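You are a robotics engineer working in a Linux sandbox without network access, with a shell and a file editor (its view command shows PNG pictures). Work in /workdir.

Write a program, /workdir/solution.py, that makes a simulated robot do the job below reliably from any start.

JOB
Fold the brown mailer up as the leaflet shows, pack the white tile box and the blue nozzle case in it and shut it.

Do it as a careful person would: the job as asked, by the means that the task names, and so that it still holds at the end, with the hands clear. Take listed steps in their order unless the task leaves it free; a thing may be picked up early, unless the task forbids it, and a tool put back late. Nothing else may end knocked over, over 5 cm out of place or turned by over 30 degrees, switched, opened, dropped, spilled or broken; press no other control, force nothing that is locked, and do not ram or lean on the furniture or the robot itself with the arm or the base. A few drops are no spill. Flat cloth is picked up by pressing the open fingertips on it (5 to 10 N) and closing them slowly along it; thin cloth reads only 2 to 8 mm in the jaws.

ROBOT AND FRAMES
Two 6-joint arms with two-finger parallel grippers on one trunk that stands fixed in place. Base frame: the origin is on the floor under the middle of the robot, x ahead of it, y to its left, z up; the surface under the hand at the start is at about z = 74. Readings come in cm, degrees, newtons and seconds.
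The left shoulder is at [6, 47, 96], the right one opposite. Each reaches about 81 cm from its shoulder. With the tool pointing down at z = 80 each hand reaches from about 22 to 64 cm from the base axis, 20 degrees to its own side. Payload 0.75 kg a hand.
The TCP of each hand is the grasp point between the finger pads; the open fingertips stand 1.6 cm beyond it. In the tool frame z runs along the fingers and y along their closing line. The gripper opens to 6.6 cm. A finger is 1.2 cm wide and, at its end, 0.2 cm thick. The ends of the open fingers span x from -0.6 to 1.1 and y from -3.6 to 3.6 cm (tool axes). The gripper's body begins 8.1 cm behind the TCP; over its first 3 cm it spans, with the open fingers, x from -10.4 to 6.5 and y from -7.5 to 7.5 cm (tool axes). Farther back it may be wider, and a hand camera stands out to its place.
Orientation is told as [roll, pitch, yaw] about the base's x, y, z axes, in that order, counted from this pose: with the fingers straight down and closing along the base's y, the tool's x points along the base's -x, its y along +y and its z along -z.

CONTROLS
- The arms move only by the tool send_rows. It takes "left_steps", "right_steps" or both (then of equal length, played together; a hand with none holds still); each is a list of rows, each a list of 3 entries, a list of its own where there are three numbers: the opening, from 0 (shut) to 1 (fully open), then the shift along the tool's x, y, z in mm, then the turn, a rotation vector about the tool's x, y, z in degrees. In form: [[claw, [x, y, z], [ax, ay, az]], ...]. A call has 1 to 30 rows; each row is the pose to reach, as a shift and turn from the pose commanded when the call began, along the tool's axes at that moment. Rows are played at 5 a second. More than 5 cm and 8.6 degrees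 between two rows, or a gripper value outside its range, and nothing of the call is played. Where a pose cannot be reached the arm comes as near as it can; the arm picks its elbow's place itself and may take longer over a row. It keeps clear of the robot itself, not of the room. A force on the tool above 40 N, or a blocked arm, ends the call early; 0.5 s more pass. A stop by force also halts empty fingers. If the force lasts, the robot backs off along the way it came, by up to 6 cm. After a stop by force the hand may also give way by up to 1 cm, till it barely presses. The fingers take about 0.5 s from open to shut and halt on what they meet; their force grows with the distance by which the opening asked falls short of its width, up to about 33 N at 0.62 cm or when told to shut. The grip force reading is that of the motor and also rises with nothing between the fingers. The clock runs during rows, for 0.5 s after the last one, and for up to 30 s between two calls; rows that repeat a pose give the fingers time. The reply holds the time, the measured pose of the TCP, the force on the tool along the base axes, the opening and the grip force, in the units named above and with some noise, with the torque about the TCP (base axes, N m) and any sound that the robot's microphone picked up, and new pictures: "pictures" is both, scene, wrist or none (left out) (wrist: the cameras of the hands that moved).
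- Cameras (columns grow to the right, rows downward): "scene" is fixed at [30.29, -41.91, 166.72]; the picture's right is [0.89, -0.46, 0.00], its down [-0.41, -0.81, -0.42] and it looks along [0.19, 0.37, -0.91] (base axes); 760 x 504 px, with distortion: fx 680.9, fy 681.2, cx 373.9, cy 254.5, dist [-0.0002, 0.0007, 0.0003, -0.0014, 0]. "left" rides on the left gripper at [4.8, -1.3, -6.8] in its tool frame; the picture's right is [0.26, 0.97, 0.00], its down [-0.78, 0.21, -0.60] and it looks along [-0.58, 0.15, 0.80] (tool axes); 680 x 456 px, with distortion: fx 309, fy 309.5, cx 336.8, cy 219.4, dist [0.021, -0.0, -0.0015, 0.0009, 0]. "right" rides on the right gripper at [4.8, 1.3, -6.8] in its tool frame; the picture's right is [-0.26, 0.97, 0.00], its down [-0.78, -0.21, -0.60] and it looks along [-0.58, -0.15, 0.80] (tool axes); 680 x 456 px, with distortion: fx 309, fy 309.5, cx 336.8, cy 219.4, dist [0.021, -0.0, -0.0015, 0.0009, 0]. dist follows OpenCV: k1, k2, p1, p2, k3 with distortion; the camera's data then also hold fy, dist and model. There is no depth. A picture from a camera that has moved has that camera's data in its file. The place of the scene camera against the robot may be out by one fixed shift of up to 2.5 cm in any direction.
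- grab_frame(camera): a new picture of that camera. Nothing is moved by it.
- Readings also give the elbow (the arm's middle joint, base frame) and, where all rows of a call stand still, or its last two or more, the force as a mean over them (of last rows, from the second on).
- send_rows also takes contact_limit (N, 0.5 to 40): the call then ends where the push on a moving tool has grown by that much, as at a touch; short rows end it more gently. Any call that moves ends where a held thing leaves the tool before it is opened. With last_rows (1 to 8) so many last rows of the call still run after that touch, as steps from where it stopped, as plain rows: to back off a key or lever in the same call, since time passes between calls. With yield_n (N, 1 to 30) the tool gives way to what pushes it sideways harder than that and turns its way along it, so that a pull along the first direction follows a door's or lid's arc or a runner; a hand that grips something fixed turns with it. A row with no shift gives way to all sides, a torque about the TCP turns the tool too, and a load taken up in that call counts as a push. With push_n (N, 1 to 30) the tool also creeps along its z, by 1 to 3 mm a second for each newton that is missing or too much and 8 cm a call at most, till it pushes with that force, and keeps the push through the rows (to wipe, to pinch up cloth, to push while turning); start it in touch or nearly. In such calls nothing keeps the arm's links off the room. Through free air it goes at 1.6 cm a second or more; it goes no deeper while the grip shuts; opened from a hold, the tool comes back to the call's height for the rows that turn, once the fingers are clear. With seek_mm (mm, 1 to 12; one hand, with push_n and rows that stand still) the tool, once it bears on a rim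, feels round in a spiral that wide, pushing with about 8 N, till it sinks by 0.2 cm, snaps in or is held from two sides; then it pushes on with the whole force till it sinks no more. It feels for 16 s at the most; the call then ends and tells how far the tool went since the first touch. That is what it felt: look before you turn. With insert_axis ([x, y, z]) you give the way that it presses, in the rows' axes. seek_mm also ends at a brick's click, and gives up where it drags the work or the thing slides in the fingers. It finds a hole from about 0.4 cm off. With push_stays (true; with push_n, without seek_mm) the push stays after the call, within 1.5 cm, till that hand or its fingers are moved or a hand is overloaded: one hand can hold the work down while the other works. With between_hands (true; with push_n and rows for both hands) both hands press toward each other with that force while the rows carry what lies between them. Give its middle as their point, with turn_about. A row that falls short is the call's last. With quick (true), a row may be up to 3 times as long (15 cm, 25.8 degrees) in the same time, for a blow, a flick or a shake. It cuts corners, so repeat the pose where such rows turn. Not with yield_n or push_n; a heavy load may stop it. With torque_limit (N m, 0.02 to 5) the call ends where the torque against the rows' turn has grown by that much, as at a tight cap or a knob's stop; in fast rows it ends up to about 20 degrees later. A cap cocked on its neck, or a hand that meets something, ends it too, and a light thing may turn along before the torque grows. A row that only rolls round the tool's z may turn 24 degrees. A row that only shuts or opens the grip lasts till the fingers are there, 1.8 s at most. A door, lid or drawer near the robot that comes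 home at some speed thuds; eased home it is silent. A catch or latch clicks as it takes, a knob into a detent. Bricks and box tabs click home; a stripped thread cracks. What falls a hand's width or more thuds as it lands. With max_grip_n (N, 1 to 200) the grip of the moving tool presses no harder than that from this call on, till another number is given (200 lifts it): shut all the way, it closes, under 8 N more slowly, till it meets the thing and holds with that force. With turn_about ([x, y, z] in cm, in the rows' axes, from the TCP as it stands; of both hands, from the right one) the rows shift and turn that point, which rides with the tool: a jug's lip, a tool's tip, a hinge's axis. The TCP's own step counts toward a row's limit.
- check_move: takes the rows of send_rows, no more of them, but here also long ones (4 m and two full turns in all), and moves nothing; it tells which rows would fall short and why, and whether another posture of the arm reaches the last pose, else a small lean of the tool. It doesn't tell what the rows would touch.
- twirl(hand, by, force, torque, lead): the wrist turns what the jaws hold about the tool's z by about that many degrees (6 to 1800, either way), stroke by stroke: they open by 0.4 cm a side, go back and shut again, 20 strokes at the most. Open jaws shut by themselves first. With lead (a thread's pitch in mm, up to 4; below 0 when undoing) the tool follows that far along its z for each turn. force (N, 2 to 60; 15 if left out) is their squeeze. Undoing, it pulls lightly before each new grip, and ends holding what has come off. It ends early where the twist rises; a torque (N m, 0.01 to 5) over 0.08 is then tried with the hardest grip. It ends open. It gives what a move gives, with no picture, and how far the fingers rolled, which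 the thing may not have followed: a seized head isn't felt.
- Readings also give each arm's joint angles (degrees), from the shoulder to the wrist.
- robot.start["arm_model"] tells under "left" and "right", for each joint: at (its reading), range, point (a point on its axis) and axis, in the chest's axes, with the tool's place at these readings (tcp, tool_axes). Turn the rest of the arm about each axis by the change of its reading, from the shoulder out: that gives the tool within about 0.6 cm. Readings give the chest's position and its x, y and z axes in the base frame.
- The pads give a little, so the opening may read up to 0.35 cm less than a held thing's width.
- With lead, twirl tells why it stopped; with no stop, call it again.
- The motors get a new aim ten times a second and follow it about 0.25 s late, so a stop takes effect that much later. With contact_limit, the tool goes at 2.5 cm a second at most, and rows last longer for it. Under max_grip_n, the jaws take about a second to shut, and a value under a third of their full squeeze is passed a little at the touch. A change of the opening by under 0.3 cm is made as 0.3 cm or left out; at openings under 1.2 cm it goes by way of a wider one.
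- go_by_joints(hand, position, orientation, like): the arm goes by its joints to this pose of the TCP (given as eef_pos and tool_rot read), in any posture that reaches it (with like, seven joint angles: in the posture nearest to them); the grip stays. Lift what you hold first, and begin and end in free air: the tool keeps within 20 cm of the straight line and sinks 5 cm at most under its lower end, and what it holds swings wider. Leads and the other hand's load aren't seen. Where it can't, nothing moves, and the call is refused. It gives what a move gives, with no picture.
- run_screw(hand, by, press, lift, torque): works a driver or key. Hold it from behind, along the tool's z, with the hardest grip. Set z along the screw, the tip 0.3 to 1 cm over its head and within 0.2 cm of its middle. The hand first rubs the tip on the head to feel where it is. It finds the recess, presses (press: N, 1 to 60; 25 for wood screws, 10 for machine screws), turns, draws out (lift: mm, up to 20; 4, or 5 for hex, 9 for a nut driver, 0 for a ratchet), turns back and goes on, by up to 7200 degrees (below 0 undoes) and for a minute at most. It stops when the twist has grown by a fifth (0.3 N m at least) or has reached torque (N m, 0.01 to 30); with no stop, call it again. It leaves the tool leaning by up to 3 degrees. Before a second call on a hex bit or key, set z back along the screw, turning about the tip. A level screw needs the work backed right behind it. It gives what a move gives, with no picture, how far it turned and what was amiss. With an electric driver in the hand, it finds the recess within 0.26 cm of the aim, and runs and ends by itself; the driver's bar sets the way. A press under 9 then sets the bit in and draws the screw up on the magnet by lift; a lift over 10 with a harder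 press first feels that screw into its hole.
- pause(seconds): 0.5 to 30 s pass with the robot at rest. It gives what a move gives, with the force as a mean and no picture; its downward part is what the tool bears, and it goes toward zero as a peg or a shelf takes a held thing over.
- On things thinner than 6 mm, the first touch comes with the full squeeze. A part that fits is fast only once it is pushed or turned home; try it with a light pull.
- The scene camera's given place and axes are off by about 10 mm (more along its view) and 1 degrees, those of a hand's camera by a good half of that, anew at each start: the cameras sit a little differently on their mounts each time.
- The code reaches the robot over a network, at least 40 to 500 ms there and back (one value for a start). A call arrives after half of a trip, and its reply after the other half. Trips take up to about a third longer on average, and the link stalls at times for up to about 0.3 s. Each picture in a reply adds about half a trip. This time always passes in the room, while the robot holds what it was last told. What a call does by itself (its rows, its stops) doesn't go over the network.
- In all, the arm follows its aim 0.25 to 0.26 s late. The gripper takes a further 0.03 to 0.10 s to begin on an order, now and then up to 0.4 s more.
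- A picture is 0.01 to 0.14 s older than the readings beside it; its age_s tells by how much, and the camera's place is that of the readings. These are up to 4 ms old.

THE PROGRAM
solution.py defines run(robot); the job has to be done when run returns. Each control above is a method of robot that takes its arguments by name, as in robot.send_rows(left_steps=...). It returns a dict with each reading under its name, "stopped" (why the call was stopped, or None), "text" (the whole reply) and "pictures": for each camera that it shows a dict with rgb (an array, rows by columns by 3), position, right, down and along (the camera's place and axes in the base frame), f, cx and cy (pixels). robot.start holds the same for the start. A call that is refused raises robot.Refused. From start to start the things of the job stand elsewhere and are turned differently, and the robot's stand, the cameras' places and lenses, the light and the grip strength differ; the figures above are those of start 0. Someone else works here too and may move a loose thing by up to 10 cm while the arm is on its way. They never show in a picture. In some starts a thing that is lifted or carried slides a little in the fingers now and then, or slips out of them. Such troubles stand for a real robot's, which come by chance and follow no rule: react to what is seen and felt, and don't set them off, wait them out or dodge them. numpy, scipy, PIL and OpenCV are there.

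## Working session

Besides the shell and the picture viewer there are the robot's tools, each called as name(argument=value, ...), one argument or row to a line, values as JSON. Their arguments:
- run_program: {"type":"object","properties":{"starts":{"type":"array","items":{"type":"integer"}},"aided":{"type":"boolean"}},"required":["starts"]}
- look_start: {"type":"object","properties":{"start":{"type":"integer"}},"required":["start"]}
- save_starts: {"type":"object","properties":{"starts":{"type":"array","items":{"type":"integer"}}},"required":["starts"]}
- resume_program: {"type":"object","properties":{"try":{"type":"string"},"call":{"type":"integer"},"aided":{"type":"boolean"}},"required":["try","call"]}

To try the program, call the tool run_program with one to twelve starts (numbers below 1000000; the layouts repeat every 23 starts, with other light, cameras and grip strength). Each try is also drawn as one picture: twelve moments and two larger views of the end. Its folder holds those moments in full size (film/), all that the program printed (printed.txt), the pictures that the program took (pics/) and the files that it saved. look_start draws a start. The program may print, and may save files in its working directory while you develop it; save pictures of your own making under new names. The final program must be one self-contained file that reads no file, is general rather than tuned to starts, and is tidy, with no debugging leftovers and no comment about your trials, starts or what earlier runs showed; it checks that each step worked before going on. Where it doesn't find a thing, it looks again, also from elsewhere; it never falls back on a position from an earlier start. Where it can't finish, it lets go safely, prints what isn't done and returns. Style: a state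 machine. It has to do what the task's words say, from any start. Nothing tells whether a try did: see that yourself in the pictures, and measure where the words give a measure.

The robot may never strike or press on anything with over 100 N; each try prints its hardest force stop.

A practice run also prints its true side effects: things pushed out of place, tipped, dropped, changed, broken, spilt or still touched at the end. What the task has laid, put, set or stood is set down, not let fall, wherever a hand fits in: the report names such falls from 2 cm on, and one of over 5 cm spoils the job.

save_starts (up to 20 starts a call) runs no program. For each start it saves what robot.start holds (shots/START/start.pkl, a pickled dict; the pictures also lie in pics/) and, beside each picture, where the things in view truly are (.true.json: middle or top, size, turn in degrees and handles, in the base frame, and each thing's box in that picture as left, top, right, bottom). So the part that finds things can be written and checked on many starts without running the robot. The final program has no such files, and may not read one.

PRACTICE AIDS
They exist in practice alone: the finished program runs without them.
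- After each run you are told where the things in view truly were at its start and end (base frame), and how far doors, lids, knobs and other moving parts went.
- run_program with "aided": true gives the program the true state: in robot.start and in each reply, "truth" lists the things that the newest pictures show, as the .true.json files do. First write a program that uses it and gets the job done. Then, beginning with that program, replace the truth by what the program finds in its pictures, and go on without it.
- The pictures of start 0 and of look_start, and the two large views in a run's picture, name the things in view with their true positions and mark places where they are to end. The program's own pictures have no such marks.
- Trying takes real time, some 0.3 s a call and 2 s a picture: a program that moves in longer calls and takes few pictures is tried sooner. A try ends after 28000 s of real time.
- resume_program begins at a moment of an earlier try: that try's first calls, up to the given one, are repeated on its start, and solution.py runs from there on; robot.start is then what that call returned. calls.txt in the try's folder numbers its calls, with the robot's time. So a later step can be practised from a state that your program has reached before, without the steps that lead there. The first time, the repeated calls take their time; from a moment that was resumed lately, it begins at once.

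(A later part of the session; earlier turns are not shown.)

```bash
                self.go(self.braced(hand, [key._replace(force=key.force + push * ahead)]), step=.6)
                behind = self.lag(hand) @ ahead
                push = np.clip(push + 1.2 * behind, -2, 4)
                if behind < .7:
                    break

    # Ears and side walls

    def fold_ears(self, hand):
        self.take_wall(OTHER[hand])
        for _ in range(3):
            if self.mailer[hand + " back ear"] < 35:
                self.fold_back_ear(hand)
            if self.mailer[hand + " front ear"] < 55:
                self.fold_front_ear(hand)
            self.inspect(hand)
            if self.mailer[hand + " back ear"] >= 35 and self.mailer[hand + " front ear"] >= 55:
                return
        raise Trouble("an ear still stands out")

    def fold_back_ear(self, hand):
        ear, R, rest = hand + " back ear", aim(hand, 0, 45, -90), self.mailer["back"]
        up = max(rest + 5, 80)

        def key(angle, back, along=3, gap=0, push=0):
            p, n = spot({"back": back, ear: angle}, ear, 7.9, (8 + along) * SIDE[hand], -.1 - gap)
            return pad_key(p - .45 * n, R, 0, push * n)

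        first, last = key(-5, rest, gap=.7), key(70, rest, gap=1.5)
        self.travel({hand: [shifted(first, -4 * R[:, 2])]})
        self.go({hand: [first]}, step=1.5)
        self.mailer.expect(ear, 55, 25)
        self.go({hand: [key(20, up, push=1), key(50, up, push=1.2), key(90, up, 2.7, push=1.2), key(130, up - 5, 3.2, push=1.2)]})
        self.go({hand: [key(95, rest, 2.8), last, shifted(last, -3 * R[:, 2])]}, step=1.5)
        self.mailer.expect("back", rest - 4, 6)

    def fold_front_ear(self, hand):
        ear, R = hand + " front ear", leaning(8, aim(hand, 0, 72, -90))

        def key(angle, gap=0, rise=0):
            p, n = spot({"front": 90, ear: angle}, ear, -8.4, 11 * SIDE[hand], -.1 - gap)
            return pad_key(p - .55 * n + rise * EZ, R)

        self.travel({hand: [key(-5, .8, 4.5)]})
        self.go({hand: [key(-5, .8)]}, step=2)
        self.mailer.expect(ear, 75, 28)
        self.go({hand: [key(angle) for angle in range(10, 171, 20)]})
        self.go({hand: [key(150), key(130), key(130, rise=4.5)]}, step=1.5)

    def fold_side(self, hand):
        """Raise the outer wall, roll the inner wall over the ears and work its tab into the slot."""
        other, s = OTHER[hand], SIDE[hand]
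        creases = [f"{hand} {name}" for name in ("outer", "top", "inner")]
        self.take_wall(other)
        outer, top, inner = (self.mailer[crease] for crease in creases)
        stages = [(25, 15, 0, 45, 0, 3.5), (55, 18, 0, 45, 0, 3), (90, 20, 5, 45, 0, 2.5), (90, 20, 5, 45, .85, 2.5),
                  (90, 50, 10, 50, .9, 2.5), (90, 85, 10, 58, .85, 2.8), (90, 90, 40, 68, .7, 3.5), (90, 80, 80, 75, .4, 3.6)]
        if outer < 15:
            under = [Key(vec(.45, s * y, z), aim(hand, 0, 45, -90), 0) for y, z in ((23, 7), (23, .7), (19.2, .7))]
            self.travel({hand: under[:1]})
            self.go({hand: under[1:2]}, step=2)
            self.slip_under(hand, under[2], 8)
        else:
            rolled = top + inner > 50
            present = (outer, top, inner, 45, .9 * rolled, 2.5)
            self.travel({hand: [shifted(flap_key(hand, *present, gap=1.5), vec(0, 3 * s, 3))]})
            self.go({hand: [flap_key(hand, *present, gap=1.5), flap_key(hand, *present)]}, step=1)
            stages = [(80, 60, inner, 50, .9, 2.5), (90, 85, inner, 58, .85, 2.8)] + stages[6:] if rolled else stages[1:]
        for crease, angle in zip(creases, (50, 45, 40)):
            self.mailer.expect(crease, angle, 20)
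        for stage in stages:
            self.go({hand: [flap_key(hand, *stage)], other: [self.held(87 if stage[0] < 90 else 90, press=12)]}, step=.6)
        clicked = self.latch(hand)
        for crease, angle in zip(creases, (90, 85, 95) if clicked else (54, 54, 44)):
            self.mailer.expect(crease, angle, 4 if clicked else 18)
        self.inspect(hand)
        require(self.mailer[creases[0]] > 80 and self.mailer[creases[1]] + self.mailer[creases[2]] > 150, "its tab has not caught")
        self.seat(hand)
        for crease in creases + [hand + " front ear", hand + " back ear"]:
            self.mailer.expect(crease, 90, .01)

    def latch(self, hand):
        """Squeeze the double wall and rock it, which works the inner wall down. Tells whether the tab clicked."""
        s, clicks = SIDE[hand], self.clicks

        def rock(*stages):
            for elevation, grip in stages:
                key = Key(vec(.45, s * (7.9 if elevation > 85 else 7.6), 2.9), aim(hand, 0, elevation, -90), grip)
                self.go({hand: [key]}, turn=3, dwell=1, max_grip_n=25)

        rock((88, 0))
        for _ in range(4):
            if self.clicks > clicks:
                break
            rock(*((88, .3), (78, .33), (78, 0)) if self.arms[hand].width < 1.15 else ((80, 0), (72, 0)), (84, 0), (93, 0))
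        self.go({hand: [Key(vec(.45, s * 8, 2.9), aim(hand, 0, 90, -90), .45)]}, dwell=2)
        self.lift(hand, 6.5 * EZ)
        return self.clicks > clicks

    def seat(self, hand):
        """Press on top of a side wall, so that its tab is right home."""
        top = pad_key(vec(0, 7.85 * SIDE[hand], 6.35), aim(hand, 0, 80, -90))
        self.travel({hand: [shifted(top, 4 * EZ)]})
        self.go({hand: [shifted(top, .9 * EZ)]}, step=2)
        self.settle(hand)
        self.go({hand: [top, top._replace(force=-12 * EZ)]}, dwell=1)
        self.lift(hand, 5 * EZ)

    def square_back(self, hand):
        """Push the back wall home against the finished side wall, by a wing of the lid."""
        self.take_wall(OTHER[hand])
        back, slope, wing = self.wing_state(hand)
        if back > 82:
            return
        wing += 5
        grip = self.take_wing(hand, back, slope, wing)
        self.go({self.holder: [self.held(press=15)]})
        self.mailer.expect("back", 80, 12)
        for angle, push in ((back + 6, 1), (70, 2), (76, 2.5), (82, 3), (88, 3.5), (92, 4), (92, 6), (92, 8), (92, 11)):
            if angle > back:
                key = wing_key(hand, angle, 20, wing, 0, vec(-push, 0, -.2 * push), **grip)
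                self.go(self.braced(hand, [key]), step=.4, dwell=1)
                if push > 4 and self.at(hand)[0] < key.p[0] + .3:
                    break
        rest = wing_key(hand, 88, 45, wing, 0, **grip)
        self.go(self.braced(hand, [wing_key(hand, 90, 20, wing, 0, **grip), rest, rest._replace(grip=.4)]))
        self.go({hand: [wing_key(hand, 88, 45, wing, .4, x=13.8, y=14)]}, step=2)
        self.mailer.expect("back", 84, 10)
        self.inspect(hand)
        require(self.mailer["back"] > 78, "it has sprung back")

    # Packing

    def lies_inside(self, thing):
        """Whether a thing lies on the base, clear of where the lid's flaps go."""
        place = self.places.get(thing)
        if not place:
            return False
        p, R = self.local(place.p, rot(place.yaw * EZ))
        x, y = np.abs(R[:2, :2]) @ (thing.length / 2, thing.width / 2)
        return -4.15 < p[0] - x and p[0] + x < 4.9 and abs(p[1]) + y < 6.9

    def pack(self, thing, y):
        if self.holder:
            self.leave_wall()
            self.travel({hand: [self.vantage(hand)] for hand in SIDE})
        if not self.places[thing]:
            self.find(thing)
        if self.lies_inside(thing):
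            return
        hand = self.pick(thing)

        def key(x, y, height):
            return self.from_base(thing_key(hand, Place(self.origin + self.axes @ vec(x, y, 0), self.mailer.yaw), height, 0))

        beside = 22 * SIDE[hand]
        self.go({hand: [shifted(self.key(hand), 2 * EZ), key(0, beside, 2.5)]}, step=1.5)
        self.check_grip(hand, thing)
        self.look(OTHER[hand])
        self.go({hand: [key(0, .8 * beside, 8.5), key(.4, y, 8.5)]}, step=2)
        self.look(OTHER[hand])
        self.set_down(hand, thing, key(.4, y, CARD + GRASP_HEIGHT))
        self.inspect(hand)
        require(self.lies_inside(thing), "it does not lie well in the mailer")

    # The lid

    def fold_wing(self, hand):
        self.take_wall(OTHER[hand])
        self.inspect(hand)
        if self.mailer[hand + " wing"] < 45:
            self.bend_wing(hand)
            self.inspect(hand)
            require(self.mailer[hand + " wing"] > 40, "it has sprung back")
        if self.mailer[hand + " wing"] < 82:
            self.flatten_wing(hand)
            self.inspect(hand)
            require(self.mailer[hand + " wing"] > 78, "it has sprung back")

    def bend_wing(self, hand):
        """Take a wing from the lid's edge and turn it past the right angle."""
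        s, (back, slope, wing) = SIDE[hand], self.wing_state(hand)

        def key(slope, wing, grip=0, gap=0):
            Q, t = wing_pose(hand, back, slope - back, wing)
            R = tool(-Q[:, 0] * cos(28) - s * Q[:, 1] * sin(28), s * Q[:, 1])
            return pad_key(Q @ vec(15.8, s * 9.9, CARD / 2) + t - gap * R[:, 2], R, grip)

        self.travel({hand: [shifted(key(slope, wing, .5, 4), vec(0, 3 * s, 3)), key(slope, wing, .5, 4)]})
        self.go({hand: [key(slope, wing, .5), key(slope, wing, .2)]}, step=1.5)
        self.pinch(hand, key(slope, wing), 33)
        self.mailer.expect(hand + " wing", 58, 15)
        self.go({hand: [key(np.interp(a, (wing, 100), (slope, 68)), a) for a in (30, 50, 70, 90, 105, 120) if a > wing]}, dwell=1)
        self.go({hand: [key(62, 90), key(54, 60), key(54, 60, .3)]})
        self.go({hand: [key(54, 60, .3, 4.5)]}, step=2)

    def flatten_wing(self, hand):
        """Squeeze a bent wing flat on the lid, so that it springs back no farther than square."""
        s = SIDE[hand]
        Q, t = fold(self.mailer.angles)["lid"]

        def key(y, front, rear):
            p = Q @ vec(15.9, s * y, (front + rear) / 2) + t
            return pad_key(p, tool(-s * Q[:, 1], -Q[:, 0]), (front - rear) / 6.6)

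        def swung(angle, rear):
            return key(7.2 + 3.6 * cos(angle), 3.6 * sin(angle) + .3, rear)

        self.travel({hand: [shifted(key(14, 3.4, -1.2), vec(0, 2 * s, 4)), key(14, 3.4, -1.2)]})
        self.go({hand: [key(9.5, 3.4, -1.2)]}, step=1.5, max_grip_n=20)
        self.mailer.expect(hand + " wing", 90, 12)
        self.go({hand: [swung(75, -1.1), swung(95, -1), swung(115, -.5), swung(135, -.1), swung(155, 0)]})
        self.go({hand: [key(3.6, CARD, CARD)]}, dwell=2)
        self.go({hand: [swung(150, -.5), swung(120, -.9), swung(90, -1), key(12, 3.9, -1)]}, step=1.2)
        self.go({hand: [shifted(key(16, 3.9, -1), 4 * EZ)]}, step=3)

    def place_backstop(self, hand, *cameras):
        self.travel({hand: [backstop_key(hand, 3, 9)]})
        self.look(*cameras)
        self.go({hand: [backstop_key(hand, 1.2)]}, step=2)
        self.go({hand: [backstop_key(hand)]}, dwell=1)

    def fold_tuck(self, hand):
        """Bring the lid half over by the tuck flap and crease the flap there, against the other hand."""
        other = OTHER[hand]
        lid, tuck = self.mailer["back"] + self.mailer["lid"] - 90, self.mailer["tuck"]
        if lid < -15:
            self.take_wall(other)
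        self.travel({hand: [tuck_key(hand, lid, tuck, .5, y=12)]})
        self.go({hand: [tuck_key(hand, lid, tuck, .5), tuck_key(hand, lid, tuck, .2)]}, step=1.5)
        self.pinch(hand, tuck_key(hand, lid, tuck), 25)
        self.mailer.expect("tuck", 45, 20)
        if self.holder:
            self.go({hand: [tuck_key(hand, -40, angle) for angle in (20, 40, 60, 85) if angle > tuck]}, dwell=1)
            self.leave_wall()
            self.travel({other: [self.vantage(other)]})
        self.mailer.expect("lid", 0, 20)
        stages = ((-20, 85, 2), (0, 85, 3), (15, 80, 3), (28, 75, 2.5), (36, 75, 2), (42, 85, 2))
        self.go({hand: [tuck_key(hand, a, b, 0, -press * EZ) for a, b, press in stages if a > min(lid, 40)]})
        self.mailer.expect("lid", 47, 5)
        self.mailer.expect("tuck", 75, 8)
        self.look(other)
        self.place_backstop(other)
        self.go({hand: [tuck_key(hand, 42, 102, 0, vec(2.3, 0, -1.5))], other: [backstop_key(other, push=1.8)]}, dwell=1)
        self.go({hand: [tuck_key(hand, 22, 55), tuck_key(hand, 18, 52, .25)], other: [backstop_key(other)]}, dwell=1)
        self.go({hand: [tuck_key(hand, 16, 52, .25, y=12)]}, step=1.5)
        self.mailer.expect("lid", 11, 10)
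        self.mailer.expect("tuck", 52, 10)
        self.inspect(hand)
        require(self.mailer["tuck"] > 35, "it has sprung back")

    def shut(self, hand):
        """Lead the tuck flap in behind the front wall with one finger, then press the lid home with the other."""
        other, s = OTHER[hand], SIDE[hand]
        if norm(self.key(other).p - backstop_key(other).p) > 3:
            self.place_backstop(other, hand)
        lid, tuck = self.mailer["back"] + self.mailer["lid"] - 90, self.mailer["tuck"]
        above = guide_key(hand, lid, tuck, 12, 1, 2.5)
        self.travel({hand: [shifted(above, vec(0, 9 * s, 2)), above]})
        self.go({hand: [guide_key(hand, lid, tuck, 12, 1, .6)]}, step=1.5)
        self.settle(hand)
        self.mailer.expect("lid", 55, 20)
        self.mailer.expect("tuck", 65, 20)
        for stage in ((22, 54, 12, 1), (31, 58, 12, 1), (38, 63, 12, 1), (43, 70, 12, 1), (46, 78, 13, 1), (48, 88, 15, 1),
                      (49, 98, 17, 1), (50, 108, 20, .9), (52, 113, 21, .8), (56, 113, 21, .8), (60, 111, 21, .8)):
            if sum(stage[:2]) > lid + tuck:
                force = guide_force(*stage[:2])
                self.go({hand: [guide_key(hand, *stage, force=force)], other: [backstop_key(other, push=.8 * force[0])]},
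                        step=.4, dwell=1)
        self.go({hand: [lid_key(hand, 61, 18, .8, 3.5)]}, step=.4, dwell=1)
        self.go({hand: [lid_key(hand, 62, 12, 1, 4)], other: [backstop_key(other)]}, step=.3, turn=3, dwell=1)
        self.go({other: [backstop_key(other, 2), backstop_key(other, 4, 6)]}, step=1.5)
        for angle, lean, press in ((66, 0, 4.5), (75, -8, 5), (84, -10, 6), (91, -10, 8), (92, -10, 12)):
            self.go({hand: [lid_key(hand, angle, lean, 1, press)]}, step=.4, turn=4, dwell=1)
        self.lift(hand, 8 * EZ)
        self.mailer.expect("lid", 85, 18)
        self.mailer.expect("tuck", 85, 20)
        self.inspect(*SIDE)
        require(self.mailer["back"] + self.mailer["lid"] > 175 and self.mailer["tuck"] > 75, "it has sprung open")


def run(robot):
    Job(robot).run()
E
cat >> src/d_cameras.py <<'E'


class TableMap:
    """How far points lie from the table's edge and from anything that stands on it, the job's things aside."""

    MIDDLE, REACH, STEP = vec(45, 0), 70, .5

    def __init__(self, scenes, blank, places):
        ground = grid(self.MIDDLE, self.REACH, self.STEP, TABLE)
        bare = scenes[0].at(cv2.dilate(scenes[0].silhouette(blank.polygons()), disc(4)), ground) > .5
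        for view in scenes:
            even = cv2.morphologyEx(cv2.GaussianBlur(view.light, (0, 0), .7), cv2.MORPH_GRADIENT, disc(1)) < .05
            bare |= view.at(view.table & even, ground) > .7
        for place in places:
            bare |= np.linalg.norm(ground - place.p, axis=2) < 6
        bare = cv2.medianBlur(bare.astype(np.uint8), 3)
        pieces = cv2.connectedComponents(cv2.morphologyEx(bare, cv2.MORPH_OPEN, disc(2.5 / self.STEP)))[1]
        table = (pieces == pieces[self.cells(blank.origin)]).astype(np.uint8)
        self.distance = self.STEP * (cv2.distanceTransform(table, cv2.DIST_L2, 3) - cv2.distanceTransform(1 - table, cv2.DIST_L2, 3))

    def cells(self, points):
        index = np.round((points[..., :2] - self.MIDDLE + self.REACH) / self.STEP).astype(int)
        return tuple(np.clip(index, 0, round(2 * self.REACH / self.STEP)).T)

    def __call__(self, points):
        return self.distance[self.cells(points)]
E
sed -i 's/^from enum import Enum$/from contextlib import suppress\nfrom enum import Enum/' src/a_motion.py; grep -n -i refused runs/*/solution.py dev/bot.py | head -3
```

```text
(no output)
```

```bash
cd /workdir; ls; wc -l src/*.py dev/*.py; cat src/a_motion.py src/b_mailer.py
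```

```text
dev
pics
runs
shots
solution.py
src
start0
   322 src/a_motion.py
    58 src/b_mailer.py
   252 src/c_vision.py
   161 src/d_cameras.py
   280 src/e_bench.py
   649 src/f_job.py
    19 dev/base0.py
   214 dev/bot.py
    25 dev/cal1.py
    29 dev/cal2.py
    21 dev/cal3.py
    15 dev/chk.py
    24 dev/dims.py
     4 dev/dry.py
    55 dev/flat.py
    21 dev/fr1.py
    26 dev/fr2.py
    32 dev/fr3.py
    80 dev/geo.py
    16 dev/hull.py
    34 dev/kin.py
    82 dev/lab.py
    12 dev/mont.py
    18 dev/rect.py
    28 dev/srch.py
   255 dev/steps.py
  2732 total
import copy
import cv2
import numpy as np
from collections import Counter, namedtuple
from contextlib import suppress
from enum import Enum
from scipy.optimize import least_squares
from scipy.spatial import cKDTree
from scipy.spatial.transform import Rotation

# Units are cm, degrees and newtons throughout.
EX, EY, EZ = np.eye(3)
ZERO = np.zeros(3)
TABLE = 74
SIDE = {"left": 1, "right": -1}
OTHER = {"left": "right", "right": "left"}


class Trouble(Exception):
    """A step cannot be finished."""


def require(condition, complaint):
    if not condition:
        raise Trouble(complaint)


# ---------------------------------------------------------------- geometry

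def sin(a):
    return np.sin(np.radians(a))


def cos(a):
    return np.cos(np.radians(a))


def vec(*v):
    return np.array(v, float)


def norm(v):
    return float(np.linalg.norm(v))


def unit(v):
    return np.asarray(v, float) / norm(v)


def rot(v):
    """Rotation matrix of a rotation vector."""
    return cv2.Rodrigues(np.radians(np.asarray(v, float)))[0]


def rotvec(R):
    return Rotation.from_matrix(R).as_rotvec(degrees=True)


def heading(v):
    return float(np.degrees(np.arctan2(v[1], v[0])))


def wrap(angle, period=360):
    return (angle + period / 2) % period - period / 2


def tool(z, x):
    """Tool axes with the fingers along z and the camera side toward x."""
    z = unit(z)
    x = unit(x - z * (x @ z))
    return np.stack([x, np.cross(z, x), z], 1)


def aim(hand, azimuth, elevation, roll):
    """Tool axes for a hand that reaches in from its own side of the mailer.

    Azimuth swings the wrist toward the lid. At roll 0 the camera hangs below
    the fingers, at -90 it faces the robot, at 180 it is on top."""
    s = SIDE[hand]
    flat = vec(sin(azimuth), s * cos(azimuth), 0)
    below = flat * sin(elevation) - EZ * cos(elevation)
    across = vec(cos(azimuth), -s * sin(azimuth), 0)
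    return tool(-flat * cos(elevation) - EZ * sin(elevation), below * cos(roll) + across * sin(roll))


# -------------------------------------------------------------------- arms

# A goal for a hand in the mailer's frame: the point midway between the
# fingertips, the tool's axes, the opening and the force that it is to exert.
Key = namedtuple("Key", "p R grip force", defaults=[ZERO])

TIP = 1.6
HALF_OPENING = 3.3
JOINTS = [0, 1, 3, 4, 5, 6]
JOINT_STIFFNESS = vec(.75, 4, 4, .175, .65, .175)
JOINT_LAG = vec(.18, .75, .5, .1, .3, .25)
JOINT_SAG = vec(0, .45, -.1, 0, .1, 0)


def pad_key(p, R, grip=0, force=ZERO):
    """The key that has p midway between the ends of the pads."""
    return Key(p - .45 * R[:, 0], R, grip, force)


def finger_key(p, R, grip, side, force=ZERO):
    """The key that puts the pad of the finger on the given side at p."""
    return pad_key(p - R[:, 1] * np.sign(R[:, 1] @ side) * HALF_OPENING * grip, R, grip, force)


def shifted(key, by):
    return key._replace(p=key.p + by)


class Arm:
    """Kinematics of one arm, its calibration and what it has been told."""

    def __init__(self, name, start):
        model = start["arm_model"][name]
        chest = vec(0, 0, round(start["chest position"][2]))
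        self.name = name
        self.zero = np.array(model["at"])[JOINTS]
        self.limits = np.array(model["range"])[JOINTS]
        self.points = np.array(model["point"])[JOINTS] + chest
        self.axes = np.array([unit(a) for a in np.array(model["axis"])[JOINTS]])
        self.tcp = np.array(model["tcp"]) + chest
        self.tcp_axes = Rotation.from_matrix(np.array(model["tool_axes"]).T).as_matrix()
        self.shoulder = vec(6, 47 * SIDE[name], chest[2])
        # Joint offsets, camera shift and turn, shoulder shift and turn.
        self.errors = np.zeros(18)
        self.grip = 1.0
        self.lagging = np.zeros(6)
        self.sag = JOINT_SAG.copy()
        self.read(start)
        self.reset()

    def chain(self, q):
        R, t, points, axes = np.eye(3), ZERO, [], []
        for point, axis, angle in zip(self.points, self.axes, q - self.zero):
            points.append(R @ point + t)
            axes.append(R @ axis)
            Q = rot(axis * angle)
            t, R = t + R @ (point - Q @ point), R @ Q
        return R @ self.tcp + t, R @ self.tcp_axes, np.array(points), np.array(axes)

    def invert(self, p, R, q):
        """Joint angles near q for a pose as the motors read it, and what is left over."""
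        weight = vec(1, 1, 1, .3, .3, .3)
        for _ in range(40):
            p_now, R_now, points, axes = self.chain(q)
            miss = np.r_[p - p_now, rotvec(R @ R_now.T)] * weight
            if norm(miss) < .005:
                break
            J = np.vstack([np.radians(np.cross(axes, p_now - points)).T, axes.T]) * weight[:, None]
            dq = np.linalg.solve(J.T @ J + 1e-4 * np.eye(6), J.T @ miss)
            q = np.clip(q + dq * min(1, 15 / np.abs(dq).max()), *self.limits.T)
        return q, norm(miss)

    def true_tcp(self, q, errors=None):
        e = self.errors if errors is None else errors
        p, R = self.chain(q + e[:6])[:2]
        B = rot(e[15:])
        return B @ (p - self.shoulder) + self.shoulder + e[12:15], B @ R

    def tip(self, q):
        p, R = self.true_tcp(q)
        return p + TIP * R[:, 2], R

    def solve(self, tip, R, q):
        e = self.errors
        B = rot(e[15:])
        p = B.T @ (tip - TIP * R[:, 2] - self.shoulder - e[12:15]) + self.shoulder
        q, miss = self.invert(p, B.T @ R, q + e[:6])
        return q - e[:6], miss

    def read(self, reply):
        R = Rotation.from_euler("xyz", reply[self.name + "_tool_rot"], degrees=True).as_matrix()
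        q = np.array(reply[self.name + "_joint angles"])[JOINTS]
        self.measured = self.invert(np.array(reply[self.name + "_eef_pos"]), R * [-1, 1, -1], q)[0]
        self.width = reply[self.name + "_gripper_width"]

    def reset(self):
        """After a stop the robot takes the pose where it stands as the commanded one."""
        self.goal = self.measured.copy()
        self.force = ZERO
        self.command = self.chain(self.goal)[:2]

    def lead(self, q, force):
        """The pose to command so that the soft joints stand at q and exert this force."""
        self.lagging = np.clip(self.lagging + (q - self.goal) / .25, -1, 1)
        self.goal, self.force = q, force
        p, R, points, axes = self.chain(q)
        torque = np.cross(axes, p + TIP * R[:, 2] - points) @ force / 100
        return self.chain(q + JOINT_LAG * self.lagging - self.sag + torque / JOINT_STIFFNESS)[:2]


class Rig:
    """Moves both hands through keys that are given in the mailer's frame."""

    def __init__(self, robot):
        self.robot = robot
        self.arms = {name: Arm(name, robot.start) for name in SIDE}
        self.origin, self.axes = vec(35, 0, TABLE), np.eye(3)
        self.clicks = 0

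    def call(self, control, **arguments):
        reply = getattr(self.robot, control)(**arguments)
        if "left_eef_pos" in reply:
            for arm in self.arms.values():
                arm.read(reply)
        self.clicks += "heard: click" in reply["text"]
        return reply

    def local(self, p, R):
        return self.axes.T @ (p - self.origin), self.axes.T @ R

    def from_base(self, key):
        """A key that is given in the robot's base frame."""
        return Key(*self.local(key.p, key.R), key.grip, self.axes.T @ key.force)

    def key(self, hand):
        """What the hand was last told."""
        arm = self.arms[hand]
        return self.from_base(Key(*arm.tip(arm.goal), arm.grip, arm.force))

    def at(self, hand):
        """Where the fingertips have got to."""
        arm = self.arms[hand]
        return self.local(*arm.tip(arm.measured))[0]

    def lag(self, hand):
        return self.key(hand).p - self.at(hand)

    def joints(self, hand, p, R, q):
        q, miss = self.arms[hand].solve(self.origin + self.axes @ p, self.axes @ R, q)
        require(miss < .5, f"a pose is out of the {hand} arm's reach")
        return q

    def posture(self, hand, key):
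        """Joint angles for a key with the wrist bent downward, or None if it is out of reach."""
        arm = self.arms[hand]
        for forearm, roll in ((0, 0), (70, -110), (-70, 110), (40, 110), (-40, -110)):
            q, miss = arm.solve(self.origin + self.axes @ key.p, self.axes @ key.R, vec(45, 35, 95, forearm, 50, roll))
            if miss < .1 and q[4] > 0 and q[2] > 25:
                return q
        return None

    def travel(self, paths, **options):
        """Move through free air by the joints; each hand goes through its keys at its own pace."""
        plan = {}
        for hand, keys in paths.items():
            arm, plan[hand] = self.arms[hand], []
            q = arm.goal
            for key in keys:
                end = self.posture(hand, key)
                require(end is not None, f"a pose is out of the {hand} arm's reach")
                way = [arm.tip(q + (end - q) * u) for u in np.linspace(0, 1, 9)]
                count = int(np.ceil(8 * max(max(norm(b[0] - a[0]) / 3.8, norm(rotvec(a[1].T @ b[1])) / 7.8, .1)
                                            for a, b in zip(way, way[1:]))))
                plan[hand] += [(q + (end - q) * u, key.grip, ZERO) for u in np.arange(1, count + 1) / count]
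                q = end
        count = max(map(len, plan.values()))
        self.play({hand: rows + rows[-1:] * (count - len(rows)) for hand, rows in plan.items()}, **options)

    def go(self, paths, step=.7, turn=6.5, dwell=0, **options):
        """Play each hand's keys in straight lines; keys of the same index are reached together."""
        last = {hand: self.key(hand) for hand in paths}
        plan = {hand: [] for hand in paths}
        for i in range(max(map(len, paths.values()))):
            goal = {hand: keys[min(i, len(keys) - 1)] for hand, keys in paths.items()}
            count = int(np.ceil(max(max(1, norm(goal[h].p - a.p) / step, norm(rotvec(a.R.T @ goal[h].R)) / turn,
                                        norm((goal[h].force - a.force) * [1, 1, .3]) / 2) for h, a in last.items())))
            for hand, a in last.items():
                b = goal[hand]
                q = plan[hand][-1][0] if plan[hand] else self.arms[hand].goal
                swing = rotvec(a.R.T @ b.R)
                for u in np.arange(1, count + 1) / count:
                    q = self.joints(hand, a.p + (b.p - a.p) * u, a.R @ rot(swing * u), q)
                    plan[hand].append((q, a.grip + (b.grip - a.grip) * u, a.force + (b.force - a.force) * u))
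            last = goal
        self.play({hand: rows + rows[-1:] * dwell for hand, rows in plan.items()}, **options)

    def play(self, plan, **options):
        """Send rows of joint goals, opening and force."""
        poses = {hand: [(*self.arms[hand].command, self.arms[hand].grip)] for hand in plan}
        for rows in zip(*plan.values()):
            ends = {h: (*self.arms[h].lead(q, self.axes @ force), grip) for h, (q, grip, force) in zip(plan, rows)}
            moves = {h: (p - poses[h][-1][0], rotvec(poses[h][-1][1].T @ R)) for h, (p, R, _) in ends.items()}
            count = int(np.ceil(max(max(1, norm(d) / 4.8, norm(w) / 8.3) for d, w in moves.values())))
            for hand, (d, w) in moves.items():
                p, R, _ = poses[hand][-1]
                poses[hand] += [(p + d * u, R @ rot(w * u), ends[hand][2]) for u in np.arange(1, count + 1) / count]
        for i in range(0, len(next(iter(poses.values()))) - 1, 30):
            steps = {}
            for hand, track in poses.items():
                (p0, R0, _), *batch = track[i:i + 31]
                steps[hand + "_steps"] = [[float(np.clip(grip, 0, 1)), (10 * R0.T @ (p - p0)).tolist(),
                                           rotvec(R0.T @ R).tolist()] for p, R, grip in batch]
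                self.arms[hand].command, self.arms[hand].grip = batch[-1][:2], batch[-1][2]
            reply = self.call("send_rows", **steps, **options)
            short = [hand for hand in SIDE if hand + " hand out of reach" in reply["text"]]
            for hand in SIDE if reply["stopped"] else short:
                self.arms[hand].reset()
            if reply["stopped"] or short:
                raise Trouble(f"a move was cut short ({reply['stopped'] or 'out of reach'})")

    def lift(self, hand, by):
        """Take the load off a hand and move it straight away."""
        key = self.key(hand)._replace(force=ZERO)
        self.go({hand: [key, shifted(key, by)]}, step=2)

    def settle(self, *hands, tolerance=.12):
        """In free air, trim the joints' commands until the fingertips are at their goal."""
        for _ in range(3):
            off = [hand for hand in hands if norm(self.lag(hand)) > tolerance]
            if not off:
                return
            for arm in map(self.arms.get, off):
                miss = arm.goal - arm.measured
                miss[np.abs(miss) < .06] = 0
                arm.sag = arm.sag - miss * np.where(np.sign(miss) * arm.lagging > .9, .8, .3)
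                arm.lagging = np.where(miss != 0, np.sign(miss), arm.lagging)
            self.play({hand: [(self.arms[hand].goal, self.arms[hand].grip, ZERO)] * 2 for hand in off})


# ------------------------------------------------------------------ mailer
# The mailer's frame has its origin on the table under the middle of the base,
# x toward the lid, y to the left. Outlines are those of the flat blank.

CARD = .28
Panel = namedtuple("Panel", "parent hinge out outline")


def arc(x, y, radius, start, end, count):
    return [(x + radius * cos(a), y + radius * sin(a)) for a in np.linspace(start, end, count)]


def mirrored(half):
    return half + [(x, -y) for x, y in half[::-1]]


def lay_out_panels():
    panels = {
        "base": Panel(None, ZERO, EX, mirrored([(-4.64, 8.33), (4.64, 8.33)])),
        "front": Panel("base", -4.64 * EX, -EX, mirrored(arc(-10.7, 0, 1.1, 15, 90, 4) + [(-10.7, 8), (-4.64, 8)])),
        "back": Panel("base", 4.64 * EX, EX, mirrored([(4.64, 8), (10.75, 8)])),
        "lid": Panel("back", 10.75 * EX, EX, mirrored([(10.75, 7.2), (19.7, 7.2)])),
        "tuck": Panel("lid", 19.7 * EX, EX, mirrored([(19.7, 6.7)] + arc(22.9, 4.4, 2.3, 90, 0, 5))),
    }
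    ear = [(4.95, 8), (10.55, 8), (10.45, 9.7), (8.9, 12.2), (5.3, 12.2), (4.95, 11.9)]
    wing = [(10.95, 7.2), (11.6, 9.2), (13, 11), (14.9, 12.3), (17.2, 12.3), (19.1, 7.2)]
    for side, s in SIDE.items():
        for name, parent, outline in (
                ("front ear", "front", [(-x, y) for x, y in ear]),
                ("back ear", "back", ear),
                ("wing", "lid", wing),
                ("outer", "base", [(-4.78, 8.33), (4.78, 8.33), (4.78, 14.43), (-4.78, 14.43)]),
                ("top", side + " outer", [(-4.38, 14.43), (4.38, 14.43), (4.38, 15.1), (-4.38, 15.1)]),
                ("inner", side + " top", [(-4.35, 15.1), (4.35, 15.1), (4.05, 21.05), (-4.05, 21.05)])):
            panels[f"{side} {name}"] = Panel(parent, s * outline[0][1] * EY, s * EY, [(x, s * y) for x, y in outline])
    return panels


PANELS = lay_out_panels()


def fold(angles):
    """Turn and shift of every panel for the given crease angles."""
    poses = {"base": (np.eye(3), ZERO)}
    for name, panel in list(PANELS.items())[1:]:
        R, t = poses[panel.parent]
        Q = rot(np.cross(panel.out, EZ) * angles.get(name, 0))
        hinge = panel.hinge + EZ * CARD / 2
        poses[name] = R @ Q, t + R @ (hinge - Q @ hinge)
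    return poses


def spot(angles, name, x, y, z=0.0):
    """Where a point of the flat blank lies once folded, and the way its panel's inner face looks."""
    R, t = fold(angles)[name]
    return R @ vec(x, y, z) + t, R[:, 2]
```

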